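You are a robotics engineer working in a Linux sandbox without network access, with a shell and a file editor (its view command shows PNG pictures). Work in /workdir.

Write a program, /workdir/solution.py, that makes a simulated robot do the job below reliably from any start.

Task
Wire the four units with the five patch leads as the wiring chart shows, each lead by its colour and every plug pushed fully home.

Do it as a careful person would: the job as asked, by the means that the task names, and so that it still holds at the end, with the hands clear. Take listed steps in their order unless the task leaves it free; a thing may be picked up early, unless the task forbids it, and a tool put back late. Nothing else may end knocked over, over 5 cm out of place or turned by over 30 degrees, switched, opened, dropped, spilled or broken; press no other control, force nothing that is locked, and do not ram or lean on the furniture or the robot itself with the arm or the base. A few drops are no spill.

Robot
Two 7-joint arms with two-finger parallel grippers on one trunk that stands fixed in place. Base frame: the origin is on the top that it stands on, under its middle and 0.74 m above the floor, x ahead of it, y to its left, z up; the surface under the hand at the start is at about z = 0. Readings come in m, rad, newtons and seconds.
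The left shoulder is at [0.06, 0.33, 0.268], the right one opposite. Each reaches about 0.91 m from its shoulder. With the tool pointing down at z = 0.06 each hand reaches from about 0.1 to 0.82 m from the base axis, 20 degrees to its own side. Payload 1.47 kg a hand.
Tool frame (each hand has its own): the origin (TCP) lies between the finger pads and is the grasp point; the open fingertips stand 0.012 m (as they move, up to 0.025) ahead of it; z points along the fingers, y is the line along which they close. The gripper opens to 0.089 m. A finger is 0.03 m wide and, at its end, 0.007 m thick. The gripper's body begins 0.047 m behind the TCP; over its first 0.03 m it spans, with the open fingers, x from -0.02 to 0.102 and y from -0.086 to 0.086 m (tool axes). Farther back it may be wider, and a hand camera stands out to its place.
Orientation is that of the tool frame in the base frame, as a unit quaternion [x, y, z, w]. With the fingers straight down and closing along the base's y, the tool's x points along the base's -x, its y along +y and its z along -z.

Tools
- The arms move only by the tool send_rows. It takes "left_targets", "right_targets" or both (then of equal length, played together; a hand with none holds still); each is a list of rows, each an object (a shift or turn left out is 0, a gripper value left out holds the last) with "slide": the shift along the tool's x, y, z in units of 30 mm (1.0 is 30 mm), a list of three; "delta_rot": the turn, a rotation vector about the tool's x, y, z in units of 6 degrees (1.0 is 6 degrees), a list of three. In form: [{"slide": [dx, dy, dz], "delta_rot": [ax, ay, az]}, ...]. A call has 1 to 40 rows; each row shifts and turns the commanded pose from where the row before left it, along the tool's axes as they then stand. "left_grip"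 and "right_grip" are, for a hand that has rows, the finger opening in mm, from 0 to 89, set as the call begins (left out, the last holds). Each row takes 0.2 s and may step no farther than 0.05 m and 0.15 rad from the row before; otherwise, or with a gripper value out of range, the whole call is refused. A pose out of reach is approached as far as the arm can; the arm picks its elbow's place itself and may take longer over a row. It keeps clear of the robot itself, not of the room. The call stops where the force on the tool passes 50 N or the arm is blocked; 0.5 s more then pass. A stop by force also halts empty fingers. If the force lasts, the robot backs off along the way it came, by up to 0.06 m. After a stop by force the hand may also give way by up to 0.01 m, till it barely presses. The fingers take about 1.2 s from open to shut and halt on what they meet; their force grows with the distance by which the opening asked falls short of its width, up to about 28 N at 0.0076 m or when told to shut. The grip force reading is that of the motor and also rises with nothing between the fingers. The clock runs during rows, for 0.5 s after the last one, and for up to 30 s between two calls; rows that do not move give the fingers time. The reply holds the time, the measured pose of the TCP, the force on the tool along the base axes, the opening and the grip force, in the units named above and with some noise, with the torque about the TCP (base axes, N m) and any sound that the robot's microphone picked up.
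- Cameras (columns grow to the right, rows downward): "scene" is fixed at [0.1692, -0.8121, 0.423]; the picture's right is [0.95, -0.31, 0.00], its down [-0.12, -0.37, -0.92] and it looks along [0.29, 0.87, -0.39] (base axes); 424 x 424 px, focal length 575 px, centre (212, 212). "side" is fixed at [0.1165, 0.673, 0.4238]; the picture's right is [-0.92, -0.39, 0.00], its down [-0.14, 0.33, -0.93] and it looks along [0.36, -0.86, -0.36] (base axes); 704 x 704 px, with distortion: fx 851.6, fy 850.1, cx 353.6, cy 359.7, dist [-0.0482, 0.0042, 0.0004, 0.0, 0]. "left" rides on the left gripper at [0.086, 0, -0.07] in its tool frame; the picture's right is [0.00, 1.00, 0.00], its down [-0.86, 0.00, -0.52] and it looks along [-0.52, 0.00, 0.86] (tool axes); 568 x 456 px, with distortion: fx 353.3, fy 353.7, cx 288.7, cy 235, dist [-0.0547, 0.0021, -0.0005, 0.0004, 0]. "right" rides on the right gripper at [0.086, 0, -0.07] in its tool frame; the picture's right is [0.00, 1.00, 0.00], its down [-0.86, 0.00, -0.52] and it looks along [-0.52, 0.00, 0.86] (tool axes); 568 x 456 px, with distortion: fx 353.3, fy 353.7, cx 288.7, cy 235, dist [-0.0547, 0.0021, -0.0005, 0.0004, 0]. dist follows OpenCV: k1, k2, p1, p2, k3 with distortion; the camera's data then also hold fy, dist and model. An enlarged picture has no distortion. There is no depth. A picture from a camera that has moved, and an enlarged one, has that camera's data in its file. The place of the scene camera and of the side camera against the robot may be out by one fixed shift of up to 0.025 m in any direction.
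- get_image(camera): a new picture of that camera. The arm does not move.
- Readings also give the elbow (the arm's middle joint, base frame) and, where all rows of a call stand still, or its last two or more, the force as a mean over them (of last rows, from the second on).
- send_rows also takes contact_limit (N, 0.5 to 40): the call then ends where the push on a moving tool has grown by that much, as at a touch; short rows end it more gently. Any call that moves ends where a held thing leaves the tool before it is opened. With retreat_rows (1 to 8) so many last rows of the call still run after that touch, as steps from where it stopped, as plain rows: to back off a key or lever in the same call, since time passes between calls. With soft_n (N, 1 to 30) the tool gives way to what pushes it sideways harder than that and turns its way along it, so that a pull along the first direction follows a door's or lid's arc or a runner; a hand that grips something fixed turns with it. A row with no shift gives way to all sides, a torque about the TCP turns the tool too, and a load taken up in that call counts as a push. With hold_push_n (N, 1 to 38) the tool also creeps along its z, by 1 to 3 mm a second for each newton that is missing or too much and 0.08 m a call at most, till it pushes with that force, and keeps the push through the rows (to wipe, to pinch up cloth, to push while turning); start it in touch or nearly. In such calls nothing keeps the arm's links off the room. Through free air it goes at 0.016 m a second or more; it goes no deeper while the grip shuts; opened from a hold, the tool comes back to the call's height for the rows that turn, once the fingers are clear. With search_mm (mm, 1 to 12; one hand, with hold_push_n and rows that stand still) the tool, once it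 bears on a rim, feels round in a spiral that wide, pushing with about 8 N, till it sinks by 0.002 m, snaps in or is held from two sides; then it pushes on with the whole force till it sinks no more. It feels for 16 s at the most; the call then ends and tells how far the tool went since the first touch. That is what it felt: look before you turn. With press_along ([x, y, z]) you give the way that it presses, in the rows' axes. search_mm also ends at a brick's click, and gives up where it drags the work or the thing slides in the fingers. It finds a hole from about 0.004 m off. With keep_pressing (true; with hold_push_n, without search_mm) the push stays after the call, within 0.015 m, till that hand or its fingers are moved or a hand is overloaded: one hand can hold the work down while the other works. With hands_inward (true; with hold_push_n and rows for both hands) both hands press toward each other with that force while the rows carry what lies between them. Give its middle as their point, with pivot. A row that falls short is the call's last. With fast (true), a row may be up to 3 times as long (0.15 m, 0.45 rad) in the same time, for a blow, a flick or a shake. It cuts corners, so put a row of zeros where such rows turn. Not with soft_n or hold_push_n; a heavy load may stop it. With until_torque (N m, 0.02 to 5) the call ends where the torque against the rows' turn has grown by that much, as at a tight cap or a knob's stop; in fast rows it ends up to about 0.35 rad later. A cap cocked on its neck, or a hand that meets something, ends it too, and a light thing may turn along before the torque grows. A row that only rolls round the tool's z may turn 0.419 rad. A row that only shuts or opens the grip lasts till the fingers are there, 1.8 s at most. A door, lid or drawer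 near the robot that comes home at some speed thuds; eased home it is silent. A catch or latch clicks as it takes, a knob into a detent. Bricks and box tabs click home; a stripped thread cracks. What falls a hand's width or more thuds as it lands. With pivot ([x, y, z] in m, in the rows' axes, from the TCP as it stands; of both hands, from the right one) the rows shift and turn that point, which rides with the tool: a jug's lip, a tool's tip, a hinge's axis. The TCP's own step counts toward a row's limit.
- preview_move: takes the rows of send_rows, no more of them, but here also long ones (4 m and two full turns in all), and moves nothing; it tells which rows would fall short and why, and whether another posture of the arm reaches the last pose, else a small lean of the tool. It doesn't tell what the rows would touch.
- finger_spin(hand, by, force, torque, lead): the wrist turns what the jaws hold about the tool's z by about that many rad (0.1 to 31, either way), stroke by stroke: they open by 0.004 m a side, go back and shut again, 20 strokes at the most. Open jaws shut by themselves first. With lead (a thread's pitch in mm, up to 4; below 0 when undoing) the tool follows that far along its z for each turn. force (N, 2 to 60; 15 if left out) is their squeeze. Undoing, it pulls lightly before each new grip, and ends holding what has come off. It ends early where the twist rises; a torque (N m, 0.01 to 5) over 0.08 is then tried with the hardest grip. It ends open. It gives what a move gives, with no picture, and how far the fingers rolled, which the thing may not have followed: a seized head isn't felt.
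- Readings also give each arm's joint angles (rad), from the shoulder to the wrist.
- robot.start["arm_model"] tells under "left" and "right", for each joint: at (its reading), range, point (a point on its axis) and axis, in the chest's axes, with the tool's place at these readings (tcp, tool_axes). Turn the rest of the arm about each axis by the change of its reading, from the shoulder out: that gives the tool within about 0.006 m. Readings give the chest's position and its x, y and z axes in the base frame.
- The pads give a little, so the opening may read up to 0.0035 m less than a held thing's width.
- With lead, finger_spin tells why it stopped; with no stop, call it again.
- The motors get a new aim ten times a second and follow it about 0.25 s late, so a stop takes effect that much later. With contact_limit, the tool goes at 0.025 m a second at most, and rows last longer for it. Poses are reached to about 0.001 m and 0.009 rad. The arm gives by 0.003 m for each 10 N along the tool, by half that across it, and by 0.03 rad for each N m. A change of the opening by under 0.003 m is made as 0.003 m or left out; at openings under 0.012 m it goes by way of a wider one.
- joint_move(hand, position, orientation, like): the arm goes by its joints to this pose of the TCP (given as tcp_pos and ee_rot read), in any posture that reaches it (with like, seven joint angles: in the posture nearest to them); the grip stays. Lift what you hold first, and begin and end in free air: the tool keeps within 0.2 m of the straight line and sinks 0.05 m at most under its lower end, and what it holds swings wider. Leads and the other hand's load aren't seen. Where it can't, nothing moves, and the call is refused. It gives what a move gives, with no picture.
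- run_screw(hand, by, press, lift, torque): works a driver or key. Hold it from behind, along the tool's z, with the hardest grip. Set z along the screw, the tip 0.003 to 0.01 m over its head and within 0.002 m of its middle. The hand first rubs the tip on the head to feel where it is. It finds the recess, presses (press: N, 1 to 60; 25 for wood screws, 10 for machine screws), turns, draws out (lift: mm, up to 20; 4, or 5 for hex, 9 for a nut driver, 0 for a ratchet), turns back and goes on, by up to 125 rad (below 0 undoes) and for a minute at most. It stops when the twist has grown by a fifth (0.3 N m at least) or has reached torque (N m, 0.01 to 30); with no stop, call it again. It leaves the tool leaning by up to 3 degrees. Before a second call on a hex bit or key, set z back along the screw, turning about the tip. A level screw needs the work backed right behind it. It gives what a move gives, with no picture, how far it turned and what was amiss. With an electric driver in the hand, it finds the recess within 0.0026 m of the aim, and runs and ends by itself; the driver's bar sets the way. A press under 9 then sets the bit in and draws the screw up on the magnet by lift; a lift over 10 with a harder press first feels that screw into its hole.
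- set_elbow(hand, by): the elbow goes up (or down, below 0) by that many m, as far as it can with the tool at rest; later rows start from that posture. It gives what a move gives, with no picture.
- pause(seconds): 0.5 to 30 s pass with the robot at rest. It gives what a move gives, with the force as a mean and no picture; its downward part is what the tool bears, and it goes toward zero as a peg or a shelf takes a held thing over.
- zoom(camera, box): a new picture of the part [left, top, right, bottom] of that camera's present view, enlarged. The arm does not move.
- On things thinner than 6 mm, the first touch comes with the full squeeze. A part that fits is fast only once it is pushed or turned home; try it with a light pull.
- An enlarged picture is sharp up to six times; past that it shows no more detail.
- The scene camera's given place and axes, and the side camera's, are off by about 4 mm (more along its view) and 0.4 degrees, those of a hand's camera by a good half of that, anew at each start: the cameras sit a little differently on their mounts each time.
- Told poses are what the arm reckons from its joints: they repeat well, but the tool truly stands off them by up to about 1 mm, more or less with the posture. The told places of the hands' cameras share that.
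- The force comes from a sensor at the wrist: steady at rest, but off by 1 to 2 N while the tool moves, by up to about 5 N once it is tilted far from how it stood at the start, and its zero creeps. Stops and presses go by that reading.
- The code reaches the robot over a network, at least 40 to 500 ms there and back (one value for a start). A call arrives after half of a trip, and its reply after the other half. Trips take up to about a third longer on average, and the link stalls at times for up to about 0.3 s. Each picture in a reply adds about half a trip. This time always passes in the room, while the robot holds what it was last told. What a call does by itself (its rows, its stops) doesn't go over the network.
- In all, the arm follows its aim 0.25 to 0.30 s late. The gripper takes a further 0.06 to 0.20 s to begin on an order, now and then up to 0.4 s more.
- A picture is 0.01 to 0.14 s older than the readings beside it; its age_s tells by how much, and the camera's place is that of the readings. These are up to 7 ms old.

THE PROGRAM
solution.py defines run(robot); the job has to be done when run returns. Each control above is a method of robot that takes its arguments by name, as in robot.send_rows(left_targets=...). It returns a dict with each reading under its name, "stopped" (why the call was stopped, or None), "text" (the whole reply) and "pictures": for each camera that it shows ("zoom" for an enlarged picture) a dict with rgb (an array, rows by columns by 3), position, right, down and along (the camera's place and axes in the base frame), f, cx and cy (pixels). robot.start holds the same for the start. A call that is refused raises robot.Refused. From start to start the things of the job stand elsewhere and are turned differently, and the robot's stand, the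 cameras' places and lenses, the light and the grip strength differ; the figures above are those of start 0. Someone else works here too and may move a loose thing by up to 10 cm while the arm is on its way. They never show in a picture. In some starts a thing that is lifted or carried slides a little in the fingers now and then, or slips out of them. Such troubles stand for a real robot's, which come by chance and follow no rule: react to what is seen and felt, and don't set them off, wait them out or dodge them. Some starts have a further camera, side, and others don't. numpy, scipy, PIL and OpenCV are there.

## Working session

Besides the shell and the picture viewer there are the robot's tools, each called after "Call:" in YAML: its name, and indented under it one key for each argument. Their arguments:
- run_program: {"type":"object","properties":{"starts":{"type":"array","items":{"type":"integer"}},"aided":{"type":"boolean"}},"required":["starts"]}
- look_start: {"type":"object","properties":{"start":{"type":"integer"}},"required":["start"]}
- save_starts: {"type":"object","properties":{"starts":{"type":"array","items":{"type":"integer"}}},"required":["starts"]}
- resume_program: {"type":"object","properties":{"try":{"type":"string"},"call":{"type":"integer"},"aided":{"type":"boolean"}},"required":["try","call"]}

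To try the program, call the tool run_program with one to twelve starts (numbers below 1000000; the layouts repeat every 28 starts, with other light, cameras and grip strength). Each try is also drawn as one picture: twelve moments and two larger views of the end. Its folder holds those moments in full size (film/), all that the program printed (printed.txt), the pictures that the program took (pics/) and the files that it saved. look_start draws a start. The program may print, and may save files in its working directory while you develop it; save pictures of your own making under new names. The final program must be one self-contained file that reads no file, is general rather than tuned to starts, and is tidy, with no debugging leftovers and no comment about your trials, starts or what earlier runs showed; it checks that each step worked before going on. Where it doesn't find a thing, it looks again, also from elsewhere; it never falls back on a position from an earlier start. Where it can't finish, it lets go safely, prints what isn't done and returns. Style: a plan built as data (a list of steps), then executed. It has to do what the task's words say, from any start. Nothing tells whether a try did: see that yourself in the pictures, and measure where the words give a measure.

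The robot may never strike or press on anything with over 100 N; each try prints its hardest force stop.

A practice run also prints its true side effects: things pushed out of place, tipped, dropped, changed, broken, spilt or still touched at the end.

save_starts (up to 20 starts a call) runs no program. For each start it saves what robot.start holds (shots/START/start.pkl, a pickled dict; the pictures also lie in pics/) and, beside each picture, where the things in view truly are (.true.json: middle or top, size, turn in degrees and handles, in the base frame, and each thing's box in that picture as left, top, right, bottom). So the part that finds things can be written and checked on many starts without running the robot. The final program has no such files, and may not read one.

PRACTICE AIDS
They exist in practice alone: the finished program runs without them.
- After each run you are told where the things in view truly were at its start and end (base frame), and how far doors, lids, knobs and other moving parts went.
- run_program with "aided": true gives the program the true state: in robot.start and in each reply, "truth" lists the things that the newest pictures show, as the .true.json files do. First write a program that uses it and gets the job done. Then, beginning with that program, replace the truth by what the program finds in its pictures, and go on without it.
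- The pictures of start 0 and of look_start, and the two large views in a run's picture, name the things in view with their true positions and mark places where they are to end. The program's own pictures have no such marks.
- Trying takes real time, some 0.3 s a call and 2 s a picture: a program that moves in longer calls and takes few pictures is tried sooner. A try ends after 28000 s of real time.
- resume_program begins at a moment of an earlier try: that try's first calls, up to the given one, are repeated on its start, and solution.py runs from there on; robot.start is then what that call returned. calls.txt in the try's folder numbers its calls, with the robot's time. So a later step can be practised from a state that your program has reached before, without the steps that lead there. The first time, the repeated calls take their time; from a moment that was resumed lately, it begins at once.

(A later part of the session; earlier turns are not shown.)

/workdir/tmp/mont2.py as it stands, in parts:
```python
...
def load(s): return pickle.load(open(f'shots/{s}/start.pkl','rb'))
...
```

```bash
cd /workdir; cat src/40_job.py | head -290
```

```text
# ---------------------------------------------------------------- grasps

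OPENING = 22 * MM
CORD_OPENING = 16 * MM
CARRY_HEIGHT = 0.085
STAND_OFF = 9 * MM
STRAY_POINTS = 10
TOOL_ON_PLUG = turn("y", np.pi)

# The fingers from above: half their length, how far they reach beyond the opening, and from what height up.
FOOTPRINT = np.array([[15.5, 7.5, 0], [10, 14.5, 10], [14, 27, 46]]) * MM
PLUG_MARKS = np.vstack([grid(np.linspace(-13, 13, 7), (-7, 0, 7), [7]), grid((-16, -20, -23), (-3.5, 3.5), [4]),
                        grid((17, 22, 27), (-1.7, 1.7), [2])]) * MM


class Blocked(Trouble):
    """The fingers cannot get a clean hold on the plug where it lies."""


@dataclass
class Grasp:
    setback: float = 6 * MM
    opening: float = OPENING
    height: float = SHUT_TIP - 5.2 * MM

    def tool(self, plug):
        return tool_pose(plug.p - self.setback * heading(plug.yaw) + self.height * UP, plug.yaw)


def clearance(place, yaw, opening, obstacles):
    """The level room between the fingers, come down over this place, and these points on top of things."""
    local = abs(level_pose(place * [1, 1, 0], yaw).inverse().apply(obstacles))
    gaps = [np.maximum(local[:, 0] - length, local[:, 1] - opening / 2 - reach)[local[:, 2] > height + 2 * MM]
            for length, reach, height in FOOTPRINT]
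    return np.concatenate(gaps).min(initial=np.inf)


def in_way(points, setback, opening):
    """Which points of cords the fingers would catch, and which would only lie low under their tips."""
    aside = abs(points[:, 1]) - opening / 2
    under = (abs(points[:, 0] + setback) < FINGER_HALF + 1.5 * MM) & (aside < 8 * MM)
    caught = under & ((aside < 1.5 * MM) | (points[:, 2] > 12 * MM))
    return caught, under & ~caught


def cord_path(start, end):
    """About where a lead's cord lies between two plugs: a curve of the cord's length that leaves both straight."""
    t = np.linspace(0, 1, 40)[:, None]
    a, b = (plug.apply([BOOT_END, 0, 0]) for plug in (start, end))
    for pull in np.arange(0.02, 0.26, 0.01):
        path = ((1 - t) ** 3 * a + 3 * t * (1 - t) ** 2 * (a - pull * start.R[:, 0])
                + 3 * t ** 2 * (1 - t) * (b - pull * end.R[:, 0]) + t ** 3 * b)
        if np.linalg.norm(np.diff(path, axis=0), axis=1).sum() > CORD_LENGTH:
            break
    return np.vstack([start.p, path, end.p])


def burial(path, plugs):
    """About how many of these plugs a cord along this path would lie on."""
    return sum(np.exp(-(apart(path, plug.p).min() / 0.025) ** 2) for plug in plugs)


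# ---------------------------------------------------------------- the job

@dataclass
class Step:
    """The name of one of Job's steps, and the hand, colour or socket that it is for."""
    action: str
    subject: object = None
    vital: bool = False
    tries: int = 0
    blocked: bool = False


class Job:
    """What is known of the bench, and the steps that work on it. A step returns the steps that it needs next."""

    def __init__(self, robot):
        self.arms = Arms(robot)
        self.rack = None
        self.wiring = ()
        self.seated = set()
        self.loose = {colour: [] for colour in COLOURS}
        self.waited = set()
        self.views = []

    def sockets(self, colour):
        return [socket for socket, wanted in enumerate(self.wiring) if wanted == colour]

    def empty(self, colour):
        return [socket for socket in self.sockets(colour) if socket not in self.seated]

    def obstacles(self, but=None):
        plugs = [plug for plugs in self.loose.values() for plug in plugs if plug is not but]
        plugs += [self.rack.seat(socket) for socket in self.seated]
        solid = self.rack.solid(160)
        return np.vstack([solid[solid[:, 2] > 0]] + [plug.apply(PLUG_MARKS) for plug in plugs])

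    def best_hand(self, *poses):
        """The hand that stands over all these poses most easily, or None; the working hand is favoured."""
        strains = {hand: max(strain(hand, pose.p, pose.yaw) for pose in poses) for hand in SIDE}
        able = [hand for hand in SIDE if strains[hand] <= 1]
        return min(able, key=lambda hand: strains[hand] - 0.12 * (hand == self.arms.hand), default=None)

    def nearest_hand(self, place):
        return self.best_hand(level_pose(place, 0)) or ("left" if place[1] > 0 else "right")

    # ------------------------------------------------------------ looking

    def look(self, with_seated=False):
        """A view without the units and, unless asked for, without the seated plugs."""
        view = self.arms.look()
        view.hide(self.rack.solid())
        for socket in () if with_seated else self.seated:
            for shape in (BODY, BOOT):
                view.hide(self.rack.seat(socket).apply(shape * 1.2))
        return view

    def look_down(self, place, height=0.125, grip=OPENING, with_seated=False):
        """Look down on a place from as near to it as the arm and the chart allow."""
        tcp = np.array([min(place[0] + 0.03, self.rack.sockets[:, 0].min() + 0.02), place[1], height])
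        way = (tcp - SHOULDER[self.arms.hand]) * [1, 1, 0]
        tcp -= unit(way) * max(0, np.linalg.norm(way) - 0.62)
        self.arms.fly(tool_pose(tcp, tilt=-15 * DEG), grip=grip)
        return self.look(with_seated)

    def look_closely(self, place):
        """Two views of a place, from its left and from its right."""
        asides = (0.06, -0.06) if self.arms.pose.p[1] > place[1] else (-0.06, 0.06)
        return [self.look_down(place + [0, aside, 0]) for aside in asides]

    def note_plugs(self, views):
        """Update the loose plugs from these views; those that lie outside them are kept."""
        self.views = views
        for colour, known in self.loose.items():
            if not self.empty(colour):
                known.clear()
                continue
            found = find_plugs(views, colour, self.rack)
            unseen = [plug for plug in known if share(views, plug.apply(ON_BODY), COLOURS.index(colour), 1) > 0.6
                      and all(apart(plug.p, other.p) > 0.02 for other in found)]
            self.loose[colour] = (found + unseen)[:len(self.empty(colour))]
        print('loose', ' '.join(c + ':' + ','.join(f'({p.p[0] * 1000:.0f} {p.p[1] * 1000:.0f} {p.p[2] * 1000:.1f} {p.yaw / DEG:.0f})' for p in ps) for c, ps in self.loose.items() if ps))  #DBG

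    def survey(self, colours):
        """Look over the whole bench, and again from elsewhere while plugs of these colours are missing."""
        middle = self.rack.sockets.mean(0)
        for back, height, asides in ((0.10, 0.22, (-0.22, 0.02, 0.26)), (0.22, 0.22, (0.26, 0.02, -0.22)),
                                     (0.05, 0.14, (-0.32, -0.16, 0, 0.16, 0.32))):
            views = []
            for aside in asides:
                place = middle + [-back, aside, 0]
                self.arms.use(self.nearest_hand(place))
                views.append(self.look_down(place, height, 0.089))
            self.note_plugs(views)
            if all(len(self.loose[colour]) == len(self.empty(colour)) for colour in colours):
                return

    def scout(self, colour):
        """Look closely at the plug to move next, and at the other one if that then seems the better.
        Returns the plug and its socket."""
        if not self.loose[colour]:
            self.survey([colour])
        places, views = [], []
        while self.loose[colour]:
            plug, socket = self.choose(colour)
            if len(places) == 3 or any(apart(plug.p, place) < 0.045 for place in places):
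                return plug, socket
            self.arms.use(self.best_hand(plug, self.rack.seat(socket)) or self.nearest_hand(plug.p))
            places.append(plug.p)
            views += self.look_closely(plug.p)
            self.note_plugs(views)
        raise Trouble(f"no loose {colour} plug is seen")

    # ------------------------------------------------------------ choosing

    def cords_at(self, colour, plug):
        return cords_near(self.views, plug.level(), colour, BODY_HALF[1] + 3 * MM)

    def hindering(self, colour, plug):
        """The colours of the cords that the fingers would catch along with this plug."""
        points, labels = self.cords_at(colour, plug)
        counts = Counter(labels[in_way(points, Grasp.setback, Grasp.opening)[0]])
        return {COLOURS[label] for label, count in counts.items() if count > STRAY_POINTS}

    def lead_order(self):
        """The order of the leads that leaves the fewest loose plugs under cords."""
        loops = {colour: cord_path(*map(self.rack.seat, self.sockets(colour))) for colour in COLOURS}
        under = {colour: [self.hindering(colour, plug) for plug in self.loose[colour]] for colour in COLOURS}
        cost = {(first, later): burial(loops[first], self.loose[later]) + sum(later in each for each in under[first])
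                for first, later in itertools.permutations(COLOURS, 2)}
        order = min(itertools.permutations(COLOURS),
                    key=lambda order: sum(cost[pair] for pair in itertools.combinations(order, 2)))
        print('order', order, round(sum(cost[pair] for pair in itertools.combinations(order, 2)), 2), under)  #DBG
        return order

    def grasp_for(self, colour, plug):
        """A grasp with room for the fingers and no cord between them, or None."""
        obstacles = self.obstacles(but=plug)
        cords, _ = self.cords_at(colour, plug)
        for setback, opening in itertools.product(np.array([6, 10, 4, 14]) * MM, (OPENING, 18 * MM)):
            caught, beneath = in_way(cords, setback, opening)
            room = clearance(plug.p - setback * heading(plug.yaw), plug.yaw, opening, obstacles)
            if room > 1.5 * MM and caught.sum() <= STRAY_POINTS:
                return Grasp(setback, opening, Grasp.height + 3 * MM * (beneath.sum() > 2))
        return None

    def choose(self, colour):
        """The plug to move next and its socket: one that can be taken, and that leaves the other end free."""
        plugs, sockets = self.loose[colour], self.empty(colour)

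        def cost(pair):
            plug, socket = pair
            seat = self.rack.seat(socket)
            total = 5 * (self.grasp_for(colour, plug) is None or self.best_hand(plug) is None)
            total += 1 * (self.best_hand(plug, seat) is None)
            for other in (each for each in plugs if each is not plug):
                total += 2 * ((plug.p[1] > other.p[1]) != (socket == min(sockets)))
                total += 8 * max(0, apart(seat.p, other.p) - 0.2)
                total += 1.5 * burial(cord_path(seat, other)[:20], [other])
            return total

        return min(itertools.product(plugs, sockets), key=cost)

    def cord_hold(self, colour, plug):
        """A clear stretch of this plug's cord: its level pose, and how far behind the plug it lies."""
        obstacles = self.obstacles()
        path = trace_cord(self.views, colour, plug)
        holds = []
        for index in range(2, len(path) - 2):
            chord = path[index - 2].p - path[index + 2].p
            hold = level_pose(path[index].p, np.arctan2(chord[1], chord[0]))
            if clearance(hold.p, hold.yaw, CORD_OPENING, obstacles) > 1.5 * MM:
                caught, beneath = in_way(cords_near(self.views, hold, colour, 7 * MM)[0], 0, CORD_OPENING)
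                seen = share(self.views, hold.apply(grid(np.linspace(-14, 14, 8), [0], [0]) * MM), COLOURS.index(colour))
                doubt = min(caught.sum(), 60) / 15 + min(beneath.sum(), 30) / 30 + 1 - seen + 0.012 * index
                holds.append((doubt, hold, (index + 1) * 5 * MM - BOOT_END))
        print('cord holds', len(path), [(round(h[2] * 1000), float(round(h[0], 2))) for h in holds])  #DBG
        if not holds:
            raise Trouble(f"the {colour} cord cannot be taken")
        return min(holds, key=lambda each: each[0])[1:]

    # ------------------------------------------------------------ handling

    def take(self, colour, plug, grasp, freedom=LYING):
        """Close the fingers on a plug's body. Returns the plug's pose in the tool frame."""
        arms = self.arms
        arms.fly(grasp.tool(plug).at_height(CARRY_HEIGHT), grip=grasp.opening)
        view = self.look()
        again, agreement = fit_plug([view], colour, plug, freedom * [1, 1, 0.1, 0.1, 0.1, 0.5])
        print('take', colour, (plug.p * 1000).round(1), round(plug.yaw / DEG, 1), 'pitch', round(plug.R[2, 0] / DEG, 1), 'again', ((plug.inverse() @ again).p * 1000).round(1), round((again.yaw - plug.yaw) / DEG, 1), round(agreement, 2), [round(x * 1000, 1) for x in vars(grasp).values()])  #DBG
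        if agreement < 0.35 or apart(again.p, plug.p) > 4 * MM:
            raise Trouble(f"the {colour} plug is no longer where it was seen")
        if again.p[2] < BODY_HALF[2] + 2 * MM and abs(again.R[2, 0]) < 6 * DEG:
            again = level_pose(view.back_project(view.project(again.p), BODY_HALF[2])[0], again.yaw)
        goal = grasp.tool(again)
        if arms.move(goal.at_height(CARRY_HEIGHT - 0.01), goal, stride=5 * MM, rest=1, contact_limit=6):
            raise Blocked(f"the fingers meet something over the {colour} plug")
        before = arms.force
        excess = arms.grip(0) - 2 * BODY_HALF[1]
        print('  shut', round(arms.width * 1000, 1), (arms.force - before).round(1))  #DBG
        if excess < -1.5 * MM:
            arms.grip(grasp.opening)
            raise Trouble(f"the fingers missed the {colour} plug")
        if excess > 0.35 * MM or (freedom is LYING and np.linalg.norm(arms.force - before) > 6):
            arms.grip(grasp.opening)
            raise Blocked(f"the fingers caught something along with the {colour} plug")
        held = arms.pose.inverse() @ again
        return Pose(held.p * [1, 0, 1], TOOL_ON_PLUG @ turn("y", -np.arcsin(again.R[2, 0])))

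    def carry(self, *way):
        """Move what is held, gently, and stop if its cord catches."""
        before = self.arms.width
        stopped = self.arms.move(*way, stride=0.02, rest=2, contact_limit=5)
        if self.arms.width < 0.7 * before:
            raise Trouble("the lead slipped out of the fingers")
        if stopped:
            raise Trouble(f"the lead caught on something: {stopped}")

    def lift(self):
        """The way up from the table: a little backward, away from the units and out from under things."""
        here = self.arms.pose
        back = here.shifted(-15 * MM * heading(here.yaw))
        return here.shifted(12 * MM * UP), back.at_height(here.p[2] + 0.025), back.at_height(CARRY_HEIGHT)

    def lay_down(self, colour, y, ahead=0.0):
        """Lay the held plug, which lies that far ahead of the fingers, on a free spot near this y."""
        arms = self.arms
```

```bash
cd /workdir; cat src/40_job.py | tail -n +291; cat tmp/dev.py tmp/p.py tmp/show.sh tmp/t12.py
```

```text
        face = self.rack.sockets[:, 0].mean()
        self.carry(arms.pose.at_height(CARRY_HEIGHT), tool_pose([face - 0.07 - ahead, y, CARRY_HEIGHT]))
        view = self.look()
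        spots = grid(face - np.arange(0.08, 0.19, 0.01), y + np.arange(-0.08, 0.081, 0.01), [BODY_HALF[2]])
        around = grid(np.linspace(-0.035, 0.03, 27), np.linspace(-0.027, 0.027, 23), [0])
        cost = share([view], spots[:, None] + around, range(PLAIN), unseen=1)
        cost += 0.1 * apart(spots, [face - 0.1, y, 0])
        cost += [strain(arms.hand, spot) > 1 for spot in spots]
        for socket in self.seated.intersection(self.sockets(colour)):
            cost += 10 * np.maximum(0, apart(spots - [ahead, 0, 0], self.rack.seat(socket).p) + ahead - 0.85 * CORD_LENGTH)
        spot = spots[cost.argmin()]
        print('lay down at', spot, round(cost.min(), 3))  #DBG
        self.carry(tool_pose([spot[0] - ahead, spot[1], CARRY_HEIGHT]))
        arms.move(arms.pose.at_height(SHUT_TIP + 4 * MM), stride=5 * MM, contact_limit=4)
        arms.grip(OPENING)
        self.loose[colour].append(level_pose(spot, 0))

    def pull_out(self, colour, plug, y):
        """Draw a plug that cannot be taken where it lies out by its cord, and lay it down near this y."""
        arms = self.arms
        behind = plug.apply([-0.07, 0, 0])
        arms.use(self.nearest_hand(behind))
        self.note_plugs(self.look_closely(behind))
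        plug = min(self.loose[colour], key=lambda each: apart(each.p, plug.p), default=None)
        if plug is None:
            raise Trouble(f"the {colour} plug is no longer where it was seen")
        hold, ahead = self.cord_hold(colour, plug)
        print('pull out', colour, round(ahead * 1000), (hold.p * 1000).round(1), round(hold.yaw / DEG))  #DBG
        yaw = hold.yaw if strain(arms.hand, hold.p, hold.yaw) < np.inf else hold.yaw + np.pi
        goal = tool_pose([*hold.p[:2], SHUT_TIP - 4 * MM], yaw)
        arms.fly(goal.at_height(CARRY_HEIGHT), grip=CORD_OPENING)
        arms.move(goal.at_height(SHUT_TIP + 6 * MM), stride=5 * MM, contact_limit=5)
        arms.move(goal, stride=1.5 * MM, contact_limit=3)
        print('touch', arms.pose.p * 1000, arms.force)  #DBG
        if arms.pose.p[2] > SHUT_TIP + 2 * MM:
            raise Trouble(f"the fingers meet something over the {colour} cord")
        width = arms.grip(0)
        print('cord width', width * 1000, arms.force)  #DBG
        if not 0.8 * MM < width < 4.6 * MM:
            arms.grip(CORD_OPENING)
            raise Trouble(f"the fingers shut to {width / MM:.0f} mm on the {colour} cord")
        self.loose[colour].remove(plug)
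        here = arms.pose
        back = here.shifted(-0.05 * heading(hold.yaw))
        self.carry(here.shifted(16 * MM * UP), back.at_height(here.p[2] + 0.03))
        self.lay_down(colour, y, ahead)

    # ------------------------------------------------------------ plugging in

    def aim(self, colour, socket, held):
        """From one look at the held plug and its socket: the plug's pose in the tool frame, and its seat."""
        view = self.arms.look_between_fingers()
        held = view.tool.inverse() @ measure_held(view, colour, view.tool @ held)
        ring, score = best_ring(view, self.rack.sockets[socket], 5 * MM)
        seat = self.rack.seat(socket)
        print('aim', (held.p * 1000).round(1), 'pitch', round(held.R[2, 0] / DEG, 1), 'ring', ((ring - self.rack.sockets[socket]) * 1000).round(1), round(score, 2))  #DBG
        if score > 0.08:
            seat = seat.shifted(ring - self.rack.sockets[socket])
        return held, seat

    def ease(self, zero):
        """Give way till the hand neither pushes nor pulls the plug."""
        for _ in range(4):
            load = self.arms.force - zero
            if np.linalg.norm(load) < 3:
                return
            self.arms.slide(load * 0.3 * MM, rest=1)

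    def push_home(self, colour, held, seat, zero):
        """Push the held plug, whose pin is in the hole, till its body meets the unit."""
        arms = self.arms
        inward = seat.R[:, 0]
        for push in (19, 25, 31):
            left = (seat.p - (arms.pose @ held).p) @ inward
            arms.slide((max(left, 0) + push * 0.6 * MM) * inward, stride=1.5 * MM,
                       contact_limit=max(2.0, push + (arms.force - zero) @ inward))
            print('  pushed', push, 'left', round(left * 1000, 1), '->', round((seat.p - (arms.pose @ held).p) @ inward * 1000, 1), (arms.force - zero).round(1), arms.reply.get('heard'), (arms.reply['stopped'] or '')[:18])  #DBG
            self.ease(zero)
            view = arms.look_between_fingers()
            plug = measure_held(view, colour, view.tool @ held)
            held = view.tool.inverse() @ plug
            print('  gap', round((seat.p - plug.p) @ inward * 1000, 1), (held.p * 1000).round(1), 'pitch', round(held.R[2, 0] / DEG, 1), (arms.force - zero).round(1))  #DBG
            if (seat.p - plug.p) @ inward < 1.4 * MM:
                return
        raise Trouble(f"the {colour} plug does not go home")

    def insert(self, colour, socket, held):
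        """Bring the held plug's pin into the socket and push it home."""
        arms = self.arms
        held, seat = self.aim(colour, socket, held)
        home = seat @ held.inverse()
        fronts = home.apply(grid([-FINGER_HALF], [0], (SHUT_TIP, -5 * MM)))
        if abs(home.tilt) > 12 * DEG or self.rack.depth(fronts).max() > -0.5 * MM:
            raise Trouble(f"the {colour} plug has shifted too far in the fingers")
        inward = seat.R[:, 0]
        self.carry(home.shifted(-(PIN_LENGTH + 4 * MM) * inward))
        zero = arms.force
        arms.move(home.shifted(-(PIN_LENGTH - 5.5 * MM) * inward), stride=1.5 * MM, contact_limit=7)
        depth = PIN_LENGTH - (home.p - arms.pose.p) @ inward
        print('  entered', round(depth * 1000, 1), ((arms.pose.p - home.p) * 1000).round(1), (arms.force - zero).round(1), (arms.reply['stopped'] or '')[:18])  #DBG
        if depth < 2.5 * MM:
            arms.follow([], rest=3, hold_push_n=12, search_mm=5, press_along=(arms.pose.R.T @ inward).tolist())
            depth = PIN_LENGTH - (home.p - arms.pose.p) @ inward
            print('  searched', round(depth * 1000, 1), ((arms.pose.p - home.p) * 1000).round(1), (arms.force - zero).round(1), arms.reply['stopped'], arms.reply.get('heard'))  #DBG
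            self.ease(zero)
        if depth < 3 * MM:
            raise Trouble(f"the {colour} plug's pin does not find the hole")
        self.push_home(colour, held, seat, zero)

    def let_go(self):
        """Set down whatever the working hand still holds, and lift the hand."""
        arms = self.arms
        if arms.hand is None:
            return
        if arms.reading("finger_force") > 10 and arms.width > 0.8 * MM:
            arms.move(arms.pose.at_height(SHUT_TIP + 4 * MM), stride=5 * MM, contact_limit=4)
        if arms.width < CORD_OPENING - MM:
            arms.grip(OPENING)
        arms.move(arms.pose.at_height(max(arms.pose.p[2], SAFE_HEIGHT)))

    # ------------------------------------------------------------ the steps

    def calibrate(self, step):
        self.arms.calibrate(step.subject)

    def find_units(self, step):
        views = []
        for x, shift in ((0.35, 0.0), (0.30, 0.05), (0.38, -0.05)):
            for hand, ys in (("left", (0.19, 0.07)), ("right", (-0.30, -0.19, -0.07))):
                self.arms.use(hand)
                for y in ys:
                    self.arms.fly(tool_pose([x, y + shift, 0.13], tilt=22 * DEG), grip=0.089)
                    views.append(self.arms.look())
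            self.rack = find_rack(views, 2 * len(COLOURS)) or find_rack(views[-5:], 2 * len(COLOURS))
            if self.rack:
                print('mounts', {h: ((m - CAMERA_MOUNT) * 1000).round(1) for h, m in self.arms.mounts.items()})  #DBG
                print('rack', (self.rack.sockets[[0, -1], 0] * 1000).round(1), (self.rack.sockets[:, 1] * 1000).round(1))  #DBG
                return
        raise Trouble("the row of sockets is not found")

    def read_chart(self, step):
        middle = self.rack.sockets.mean(0)
        for hand, back, aside, tilt in (("right", 0.08, 0, 50), ("right", 0.13, -0.03, 55), ("left", 0.11, 0.05, 55)):
            self.arms.use(hand)
            self.arms.fly(tool_pose([middle[0] - back, middle[1] + aside, 0.25], tilt=tilt * DEG), grip=0.089)
            self.wiring = chart_colours(self.arms.look())
            if self.wiring:
                return
        raise Trouble("the chart cannot be read")

    def find_leads(self, step):
        """Find the loose plugs, and plan a step for each."""
        self.survey(COLOURS)
        return [Step("plug_in", colour) for colour in self.lead_order() for _ in self.sockets(colour)]

    def plug_in(self, step):
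        """Get one more plug of this colour home, or at least to a better place."""
        colour, arms = step.subject, self.arms
        if not self.empty(colour):
            return []
        plug, socket = self.scout(colour)
        seat = self.rack.seat(socket)
        grasp = self.grasp_for(colour, plug)
        hand = self.best_hand(plug, seat) or self.best_hand(plug)
        midway = np.clip((plug.p[1] + seat.p[1]) / 2, -0.2, 0.1)
        if step.blocked or grasp is None or hand is None:
            step.blocked = False
            self.waited.add(colour)
            print('hindered', plug.p, self.hindering(colour, plug), grasp, hand)  #DBG
            first = [Step("plug_in", other) for other in sorted(self.hindering(colour, plug) - self.waited)
                     for _ in self.empty(other)]
            if not first:
                self.pull_out(colour, plug, midway)
            return first + [step]
        arms.use(hand)
        held = self.take(colour, plug, grasp)
        self.loose[colour].remove(plug)
        way = self.lift()
        if strain(hand, seat.p, seat.yaw) > 1:
            self.carry(*way)
            self.lay_down(colour, midway)
            return [step]
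        inward = seat.R[:, 0]
        ready = tool_pose(seat.p, seat.yaw)
        ready = ready.shifted(-ready.R @ held.p - (PIN_LENGTH + STAND_OFF) * inward)
        clear = way[-1].shifted(-max(0, self.rack.depth(way[-1].p) + 0.04) * inward)
        self.carry(*way, clear, ready.at_height(CARRY_HEIGHT), ready)
        try:
            self.insert(colour, socket, held)
        except Trouble:
            arms.slide(-max(0, (arms.pose.p - ready.p) @ inward + 5 * MM) * inward)
            if arms.width > 2 * MM:
                self.lay_down(colour, seat.p[1])
            raise
        arms.grip(OPENING)
        self.seated.add(socket)
        return []

    def find_seated(self, views, socket):
        """The plug that sits in this socket, home or not; or None."""
        seat = self.rack.seat(socket)
        views = sorted(views, key=lambda view: apart(view.p, seat.p))[:2]
        fits = [fit_plug(views, self.wiring[socket], seat.nudged([-out, 0, 0, 0, 0, 0]), SEATED)
                for out in (0, 5 * MM, 10 * MM)]
        plug, agreement = max(fits, key=lambda fit: fit[1])
        print('  socket', socket, ((seat.inverse() @ plug).p * 1000).round(1), [round(f[1], 2) for f in fits])  #DBG
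        return plug if agreement > 0.45 else None

    def press_home(self, step):
        """Push a plug that has crept out of its socket home again."""
        socket, plug = step.subject
        seat = self.rack.seat(socket)
        self.arms.use(self.nearest_hand(seat.p))
        zero = self.arms.force
        held = self.take(self.wiring[socket], plug, Grasp(), SEATED)
        try:
            self.ease(zero)
            self.push_home(self.wiring[socket], held, seat, zero)
        finally:
            self.arms.grip(OPENING)
        self.seated.add(socket)

    def check(self, step):
        """Look along the row; plan the steps for what is not home, and then another look."""
        places = np.linspace(self.rack.sockets[0] + [-0.02, 0.03, 0], self.rack.sockets[-1] + [-0.02, -0.03, 0], 6)
        views = []
        for place in places if self.arms.hand == "left" else places[::-1]:
            self.arms.use(self.nearest_hand(place))
            views.append(self.look_down(place, with_seated=True))
        plugs = {socket: plug for socket in range(len(self.wiring)) if (plug := self.find_seated(views, socket))}
        gaps = {socket: -BODY_HALF[0] - self.rack.depth(plug.p) for socket, plug in plugs.items()}
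        self.seated = {socket for socket, gap in gaps.items() if gap < 2.5 * MM}
        steps = [Step("press_home", (socket, plug)) for socket, plug in plugs.items() if socket not in self.seated]
        steps += [Step("plug_in", colour) for socket, colour in enumerate(self.wiring) if socket not in plugs]
        return steps + [step] if steps and step.tries < TRIES else []
import sys,glob,pickle,os,time
src=''.join(open(f).read() for f in sorted(glob.glob('/workdir/src/[1-8]*.py')))
exec(compile(src,'/workdir/tmp/all.py','exec')); open('/workdir/tmp/all.py','w').write(src)
np.set_printoptions(precision=2,suppress=True,linewidth=170)
def LOG(r): return pickle.load(open((glob.glob(f'/workdir/runs/{r}*')[0])+'/log.pkl','rb'))
def toolpose(e,h=None):
    h=h or e['cam']; st=e['state']; return Pose(np.array(st[h+'_tcp_pos']),Rotation.from_quat(st[h+'_ee_rot']).as_matrix())
OFF={'left':np.array([-0.24,-0.84,-2.04])*MM,'right':np.array([-0.16,-0.48,-1.89])*MM}
def V(e,white=None): return View(e['pic'],toolpose(e).p,CAMERA_MOUNT+OFF[e['cam']],white)
def draw(view,poses,sc=1,col=(255,255,255),pts=(),hid=False):
    im=np.clip(view.rgb*170,0,255).astype(np.uint8)
    if hid: im[view.labels==HIDDEN]=im[view.labels==HIDDEN]//2+np.array([60,0,60],np.uint8)
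    im=cv2.resize(im,None,fx=sc,fy=sc,interpolation=cv2.INTER_CUBIC)
    for pose in poses:
        for sh in (BODY,BOOT):
            hull=cv2.convexHull(view.project(pose.apply(sh)).astype(np.float32))[:,0]
            cv2.polylines(im,[(((hull+0.5)*sc-0.5)*16).round().astype(np.int32)],True,col,1,cv2.LINE_AA,4)
        cv2.circle(im,tuple(int(k) for k in ((view.project(pose.apply(PIN_TIP))+0.5)*sc-0.5).round()),2,(255,0,255),-1)
    for p in pts: cv2.circle(im,tuple(int(k) for k in ((view.project(p)+0.5)*sc-0.5).round()),2,(0,255,255),-1)
    return im
def sheet(ims,cols,out='/workdir/tmp/a.png'):
    H=max(i.shape[0] for i in ims); W=max(i.shape[1] for i in ims)
    M=np.zeros(((len(ims)+cols-1)//cols*H,cols*W,3),np.uint8)
    for k,i in enumerate(ims): M[k//cols*H:k//cols*H+i.shape[0],k%cols*W:k%cols*W+i.shape[1]]=i
    cv2.imwrite(out,M[...,::-1])
def REC(r):
    L=pickle.load(open((glob.glob(f'/workdir/runs/{r}*')[0])+'/rec.pkl','rb'))
    for n,a,rep in L:
        if isinstance(rep,dict) and rep.get('pictures'):
            for k,v in rep['pictures'].items(): v['rgb']=cv2.imdecode(v['rgb'],1)
    return L
def brief(L,a,b):
    for i in range(a,min(b+1,len(L))):
        n,ar,rep=L[i]
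        opts={k:(len(v) if 'targets' in k else v) for k,v in ar.items()}
        if isinstance(rep,str): print(i,n,opts,'REFUSED',rep); continue
        h=[x for x in SIDE if x+'_targets' in ar or ar.get('hand')==x]
        if h:
            h=h[0]; P=Pose(np.array(rep[h+'_tcp_pos']),Rotation.from_quat(rep[h+'_ee_rot']).as_matrix())
            print(i,round(rep['time_s'],1),opts,(P.p*1000).round(1),'yaw',round(P.yaw/DEG,1),'tilt',round(P.tilt/DEG,1),'F',rep[h+'_ft_force'],'w',round(rep[h+'_width']*1000,1),rep.get('heard') or '',(rep['stopped'] or '')[:70])
        else: print(i,n,ar)
def pics(L,idx,cols=3,size=None):
    ims=[]
    for i in idx:
        im=list(L[i][2]['pictures'].values())[0]['rgb'].copy()
        if size: im=cv2.resize(im,None,fx=size/im.shape[1],fy=size/im.shape[1],interpolation=cv2.INTER_AREA)
        im=np.ascontiguousarray(im[::-1,::-1])
        cv2.putText(im,str(i),(5,20),0,0.7,(255,0,255),2); ims.append(im)
    sheet(ims,cols)
def RV(L,i,white=None,mount=None):
    n,a,rep=L[i]; h=a['camera']; pic=list(rep['pictures'].values())[0]
    j=i
    while not (isinstance(L[j][2],dict) and h+'_tcp_pos' in L[j][2]): j-=1
    v=View(pic,L[j][2][h+'_tcp_pos'],CAMERA_MOUNT+OFF[h] if mount is None else mount,white)
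    if n=='get_image': v.hide_fingers(L[j][2][h+'_width'])
    return v
def PIC(r,i):
    fs=sorted(glob.glob(f'/workdir/runs/{r}/pics/*.png'))
    return fs
import sys,glob,cv2,numpy as np,os,pickle
r=sys.argv[1]; cols=int(sys.argv[2]); size=int(sys.argv[3])
L=pickle.load(open(f'/workdir/runs/{r}/rec.pkl','rb'))
fs=[i for i,e in enumerate(L) if e[0] in('get_image','zoom')]
idx=[]
for t in sys.argv[4:]:
    if '-' in t:
        lo,hi=map(int,t.split('-')); idx+=[i for i in fs if lo<=i<=hi]
    else: idx.append(min(fs,key=lambda k:abs(k-int(t))))
ims=[]
for i in idx:
    im=cv2.imdecode(list(L[i][2]['pictures'].values())[0]['rgb'],1)[...,::-1]; im=cv2.resize(im,None,fx=size/max(im.shape[:2]),fy=size/max(im.shape[:2]),interpolation=cv2.INTER_AREA)
    if L[i][1]['camera'] in ('left','right'): im=im[::-1,::-1]
    im=np.ascontiguousarray(im[:int(size*456/568)]); im=np.clip(im*(150/np.percentile(im,70)),0,255).astype(np.uint8); cv2.putText(im,str(i),(5,20),0,0.7,(255,0,255),2); ims.append(im)
H=max(i.shape[0] for i in ims); W=max(i.shape[1] for i in ims)
M=np.zeros(((len(ims)+cols-1)//cols*H,cols*W,3),np.uint8)
for k,i in enumerate(ims): M[k//cols*H:k//cols*H+i.shape[0],k%cols*W:k%cols*W+i.shape[1]]=i
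cv2.imwrite('/workdir/tmp/a.png',M)
#!/bin/bash
# show.sh run from to
sed -e 's/np.float64(\([^)]*\))/\1/g' runs/$1/printed.txt | awk -F'[][]' -v a=$2 -v b=$3 '$2>=a && $2<=b' | grep -v -E '^\[[0-9]+\] (  entered|  pushed 19.*snap|  gap -|aim|  shut 14.0|  socket|touch|cord holds|mounts|== (calib|find|read))' | cut -c1-${4:-230}
exec(open('/workdir/tmp/dev.py').read())
ims=[]
for s in range(28):
    st=pickle.load(open(f'/workdir/shots/{s}/start.pkl','rb'))
    xs=np.arange(0.50,0.14,-0.0018); ys=np.arange(0.36,-0.44,-0.0018)
    P=grid(xs,ys,[0.004]); out=np.zeros((len(P),3)); best=np.full(len(P),9.)
    for h in SIDE:
        v=View(st['pictures'][h],st[h+'_tcp_pos'],CAMERA_MOUNT+OFF[h]); v.hide_fingers(0.089)
        d=apart(P,v.p)+5*(v.label_at(P)==HIDDEN); c=sample(v.rgb,v.project(P))
        m=(d<best)&(d<5); out[m]=c[m]; best[m]=d[m]
    im=np.clip(out.reshape(len(xs),len(ys),3)*170,0,255).astype(np.uint8); cv2.putText(im,str(s),(3,190),0,0.6,(255,0,255),2); ims.append(im)
sheet(ims,4)
```

```bash
cd /workdir; rm -rf runs/012_start1/pics; python3 tmp/t12.py; python3 -c "
import cv2
im=cv2.imread('tmp/a.png'); print(im.shape)"; ls shots/0; cat shots/0/pics/*left*.true.json | head -c 2500
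```

```text
(1400, 1780, 3)
pics
start.pkl
{"time_s": 0.0, "things": [{"name": "orange patch lead", "centre": [0.298, 0.093, 0.003], "corners": [[0.23, 0.11, 0.002], [0.229, 0.067, 0.002], [0.379, 0.06, 0.007], [0.395, 0.124, 0.007]], "top_z": 0.007, "box": [206, -12, 289, 141]}, {"name": "orange patch plug", "centre": [0.419, 0.118, 0.007], "size": [0.014, 0.014, 0.047], "yaw": -104.0, "tilt": 90, "foot_top_z": [0.0, 0.014], "box": [271, 140, 288, 182]}, {"name": "orange patch plug", "centre": [0.403, 0.054, 0.007], "size": [0.014, 0.014, 0.047], "yaw": -104.0, "tilt": 90, "foot_top_z": [0.0, 0.014], "box": [212, 124, 229, 169]}, {"name": "green patch lead", "centre": [0.254, -0.092, 0.003], "corners": [[0.185, -0.077, 0.002], [0.312, -0.168, 0.007], [0.347, -0.112, 0.007], [0.21, -0.037, 0.002]], "top_z": 0.007, "box": [-9, -7, 95, 100]}, {"name": "green patch plug", "centre": [0.368, -0.124, 0.007], "size": [0.014, 0.014, 0.047], "yaw": -122.0, "tilt": 90, "foot_top_z": [0.0, 0.014], "box": [41, 95, 64, 138]}, {"name": "green patch plug", "centre": [0.333, -0.18, 0.007], "size": [0.014, 0.014, 0.047], "yaw": -122.0, "tilt": 90, "foot_top_z": [0.0, 0.014], "box": [-12, 61, 3, 107]}, {"name": "yellow patch lead", "centre": [0.238, 0.158, 0.003], "corners": [[0.171, 0.175, 0.002], [0.175, 0.128, 0.002], [0.331, 0.133, 0.007], [0.325, 0.199, 0.007]], "top_z": 0.007, "box": [282, -12, 363, 77]}, {"name": "yellow patch plug", "centre": [0.349, 0.201, 0.007], "size": [0.014, 0.014, 0.047], "yaw": -85.0, "tilt": 90, "foot_top_z": [0.0, 0.014], "box": [350, 70, 367, 122]}, {"name": "yellow patch plug", "centre": [0.355, 0.135, 0.007], "size": [0.014, 0.014, 0.047], "yaw": -85.0, "tilt": 90, "foot_top_z": [0.0, 0.014], "box": [286, 76, 301, 127]}, {"name": "blue patch lead", "centre":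 [0.27, -0.319, 0.003], "corners": [[0.201, -0.311, 0.002], [0.211, -0.357, 0.002], [0.365, -0.332, 0.007], [0.351, -0.267, 0.007]], "top_z": 0.007}, {"name": "blue patch plug", "centre": [0.374, -0.262, 0.007], "size": [0.014, 0.014, 0.047], "yaw": -77.0, "tilt": 90, "foot_top_z": [0.0, 0.014]}, {"name": "blue patch plug", "centre": [0.389, -0.326, 0.007], "size": [0.014, 0.014, 0.047], "yaw": -77.0, "tilt": 90, "foot_top_z": [0.0, 0.014]}, {"name": "red patch lead", "centre": [0.318, -0.121, 0.009], "corners": [[0.253, -0.113, 0.006], [0.279, -0.172, 0.011], [0.412, -0.117, 0.007], [0.386, -0.056, 0.007]], "top_z": 0.016, "box": [-14, -8, 122, 159]}, {"name": "red patch plug", "centre": [0.409, -0.046, 0.007], "size": [0.01
```

View /workdir/tmp/a.png

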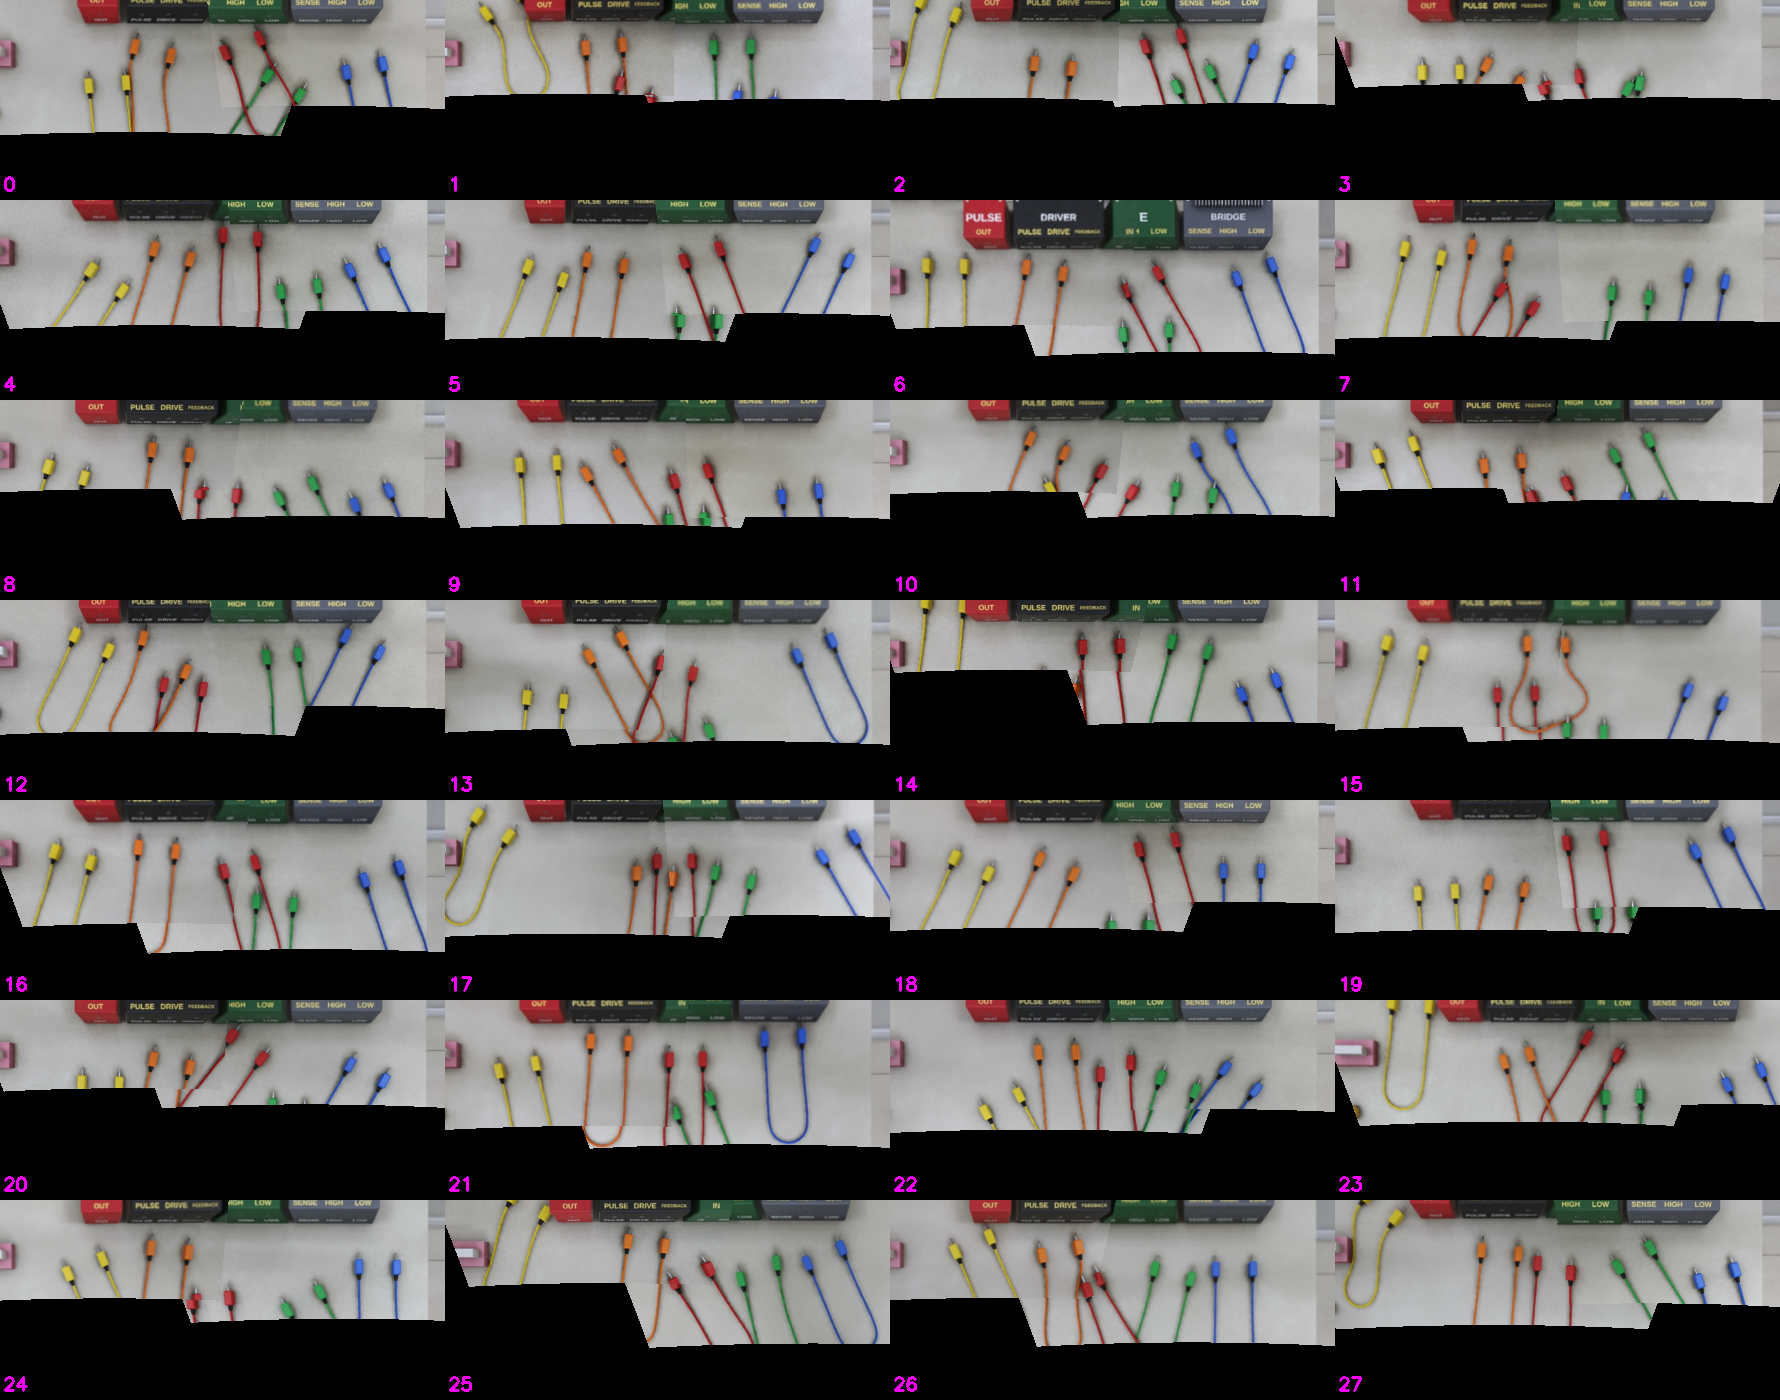

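```bash
cd /workdir; cat > tmp/t14.py <<'E'
exec(open('/workdir/tmp/dev.py').read())
import json
TR={}
for s in range(28):
    things={}
    for f in glob.glob(f'/workdir/shots/{s}/pics/*.true.json'):
        for t in json.load(open(f))['things']:
            things[(t['name'],tuple(t.get('centre',())))]=t
    TR[s]=list(things.values())
if __name__=='__main__':
    print(set(t['name'] for t in TR[0]))
    for s in range(28):
        o=f'{s:2d} '
        for c in ('yellow','orange','red','green','blue'):
            ps=sorted([t for t in TR[s] if t['name']==c+' patch plug'],key=lambda t:-t['centre'][1])
            ld=[t for t in TR[s] if t['name']==c+' patch lead']
            o+=c[0]+''.join(f"({p['centre'][0]*1000:.0f},{p['centre'][1]*1000:.0f},{p['yaw']+90:.0f}{'' if p['centre'][2]<0.0085 else '^%.0f'%(p['centre'][2]*1000)})" for p in ps)+(f"t{ld[0]['top_z']*1000:.0f} " if ld else ' ')
        print(o)
E
python3 tmp/t14.py; ls runs/012_start12 runs/012_start12/film runs/011_start0; tail -3 runs/011_start0/printed.txt; tail -3 runs/012_start12/printed.txt; python3 -c "import mujoco" 
```

```text
{'orange patch lead', 'yellow patch plug', 'blue patch lead', 'green patch plug', 'red patch lead', 'orange patch plug', 'green patch lead', 'yellow patch lead', 'red patch plug', 'wiring chart', 'blue patch plug'}
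 0 y(349,201,5)(355,135,5)t7 o(419,118,-14)(403,54,-14)t7 r(409,-46,23)(434,-107,23)t16 g(368,-124,-32)(333,-180,-32)t7 b(374,-262,13)(389,-326,13)t7 
 1 y(476,288,33)(512,233,33)t13 o(414,109,5)(420,44,6)t7 r(350,48,-15)(319,-7,-14)t7 g(419,-122,1)(420,-188,1)t7 b(329,-165,-10)(318,-230,-10)t7 
 2 y(498,302,-23)(472,242,-23)t7 o(388,104,-7)(379,38,-7)t7 r(419,-99,17)(437,-162,17)t7 g(347,-154,24)(374,-214,23)t7 b(410,-293,-18)(391,-356,-18)t7 
 3 y(373,205,1)(374,138,2)t9 o(387,89,-27)(354,32,-28)t7 r(345,-18,18)(365,-80,16)t7 g(343,-170,-30)(353,-190,-10)t16 b(255,-133,12)(262,-224,-2)t8 
 4 y(374,193,-34)(337,138,-34)t7 o(410,83,-16)(392,19,-16)t7 r(435,-38,0)(434,-104,0)t7 g(341,-145,9)(351,-210,9)t7 b(378,-267,25)(406,-327,25)t7 
 5 y(383,210,-20)(360,148,-20)t7 o(396,106,-9)(385,41,-9)t7 r(395,-74,19)(416,-136,19)t7 g(291,-59,-2)(289,-125,-2)t7 b(423,-306,-25)(395,-366,-25)t7 
 6 y(383,292,-2)(381,226,-2)t7 o(380,117,-10)(368,52,-10)t7 r(339,-61,26)(370,-120,28)t7 g(263,-60,6)(270,-141,0)t8 b(361,-260,22)(385,-321,22)t7 
 7 y(414,233,-14)(398,169,-14)t7 o(417,115,-10)(405,50,-10)t7 r(340,63,-30)(307,6,-30)t7 g(337,-136,-7)(329,-202,-7)t7 b(369,-272,-10)(358,-337,-10)t7 
 8 y(386,270,-17)(366,207,-17)t7 o(417,88,-7)(408,22,-7)t7 r(339,-4,-7)(331,-69,-7)t7 g(325,-144,24)(352,-204,24)t7 b(314,-279,23)(340,-340,23)t7 
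 9 y(385,225,4)(389,159,4)t7 o(368,108,29)(401,51,29)t7 r(356,-48,18)(376,-111,17)t7 g(285,-39,4)(290,-105,4)t7 b(330,-242,9)(340,-308,9)t7 
10 y(307,135,27)(338,76,27)t8 o(429,108,-23)(403,47,-22)t12 r(370,-19,-28)(338,-76,-31)t7 g(343,-153,-10)(332,-218,-10)t7 b(412,-187,21)(435,-249,21)t7 
11 y(403,283,19)(425,220,19)t7 o(387,96,7)(395,31,7)t7 r(327,4,23)(353,-56,23)t7 g(402,-142,25)(429,-202,25)t7 b(325,-162,-7)(315,-228,-7)t9 
12 y(439,227,-26)(411,167,-26)t7 o(433,106,-15)(373,29,-23)t7 r(350,69,-12)(342,0,-8)t7 g(402,-120,8)(406,-176,8)t7 b(438,-262,-25)(408,-322,-27)t7 
13 y(329,214,-6)(322,148,-6)t7 o(402,104,29)(433,46,29)t7 r(391,-25,-15)(374,-89,-15)t11 g(250,-54,20)(273,-116,20)t7 b(404,-272,24)(431,-332,24)t7 
14 y(498,293,-7)(490,227,-7)t7 o(358,91,-15)(341,27,-15)t7 r(418,19,2)(420,-47,2)t7 g(427,-148,-15)(409,-212,-15)t7 b(335,-270,22)(360,-331,22)t7 
15 y(425,260,-15)(407,197,-15)t7 o(423,14,1)(424,-52,1)t7 r(334,67,2)(337,1,2)t7 g(272,-55,-3)(269,-121,-3)t7 b(343,-273,-20)(320,-335,-20)t7 
16 y(409,262,-17)(389,199,-17)t7 o(415,115,-6)(408,49,-6)t7 r(373,-35,15)(391,-99,15)t7 g(322,-102,-5)(316,-167,-5)t7 b(360,-292,19)(382,-355,19)t7 
17 y(470,300,-34)(434,245,-34)t7 o(369,19,-4)(359,-48,-8)t7 r(390,-17,0)(391,-83,0)t7 g(370,-125,-15)(353,-189,-15)t7 b(398,-313,31)(432,-369,31)t7 
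18 y(398,242,-26)(370,182,-26)t7 o(395,91,-24)(368,31,-24)t7 r(414,-88,15)(431,-152,15)t7 g(273,-36,1)(274,-102,1)t7 b(377,-238,0)(377,-304,0)t7 
19 y(329,211,3)(333,145,3)t7 o(348,84,-11)(335,19,-11)t7 r(424,-59,7)(432,-125,7)t7 g(295,-110,1)(297,-176,2)t8 b(409,-285,26)(438,-344,26)t7 
20 y(358,213,-2)(356,147,-2)t7 o(399,87,-13)(385,22,-13)t7 r(438,-64,-37)(399,-117,-37)t7 g(317,-134,-3)(304,-192,4)t8 b(388,-272,-29)(360,-331,-28)t8 
21 y(377,263,11)(390,198,11)t7 o(429,100,-4)(425,34,-4)t7 r(396,-39,-1)(394,-105,-1)t7 g(299,-57,21)(324,-118,21)t8 b(430,-214,4)(435,-280,4)t7 
22 y(302,189,28)(333,131,28)t7 o(408,96,7)(408,31,5)t7 r(370,-13,-1)(389,-75,-3)t7 g(362,-129,-20)(339,-190,-22)t8 b(378,-244,-36)(340,-298,-36)t7 
23 y(496,256,-6)(489,191,-6)t7 o(391,59,17)(404,14,19)t7 r(433,-90,-29)(401,-149,-30)t7 g(329,-122,0)(329,-188,0)t7 b(349,-343,23)(375,-403,23)t7 
24 y(374,240,22)(399,179,22)t7 o(418,91,-7)(409,26,-7)t7 r(324,12,6)(330,-54,6)t7 g(308,-155,29)(340,-213,27)t7 b(385,-283,1)(384,-349,0)t7 
25 y(510,237,-29)(478,179,-29)t7 o(427,32,-7)(419,-33,-7)t7 r(350,-51,31)(377,-110,27)t7 g(356,-172,14)(385,-236,9)t7 b(385,-290,24)(412,-350,24)t7 
26 y(411,242,23)(437,182,23)t7 o(405,89,13)(419,25,12)t7 r(344,10,19)(363,-16,29)t7 g(380,-118,-14)(362,-182,-15)t7 b(379,-225,0)(379,-291,0)t7 
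27 y(503,302,-38)(463,250,-38)t7 o(404,98,-6)(397,32,-6)t7 r(380,-2,-3)(377,-68,-3)t7 g(386,-149,31)(420,-206,31)t7 b(362,-291,17)(382,-354,17)t7 
runs/011_start0:
calls.txt
film
film.png
pics
printed.txt
rec.pkl
solution.py

runs/012_start12:
calls.txt
film
film.png
pics
printed.txt
rec.pkl
solution.py

runs/012_start12/film:
00_0s.png
01_26s.png
02_64s.png
03_96s.png
04_130s.png
05_170s.png
06_247s.png
07_307s.png
08_382s.png
09_494s.png
10_680s.png
11_760s.png
[110] Not done: the blue plug in socket 9 from the left.
[110] Not done: the red plug in socket 10 from the left.
real 231 cpu 8 pictures 33
[424]   socket 8 [-0.5 -0.5 -0.1] [np.float64(1.0), np.float64(1.0), np.float64(0.62)]
[424]   socket 9 [ 0.1 -0.  -0.3] [np.float64(0.98), np.float64(1.0), np.float64(0.56)]
real 831 cpu 23 pictures 150
```

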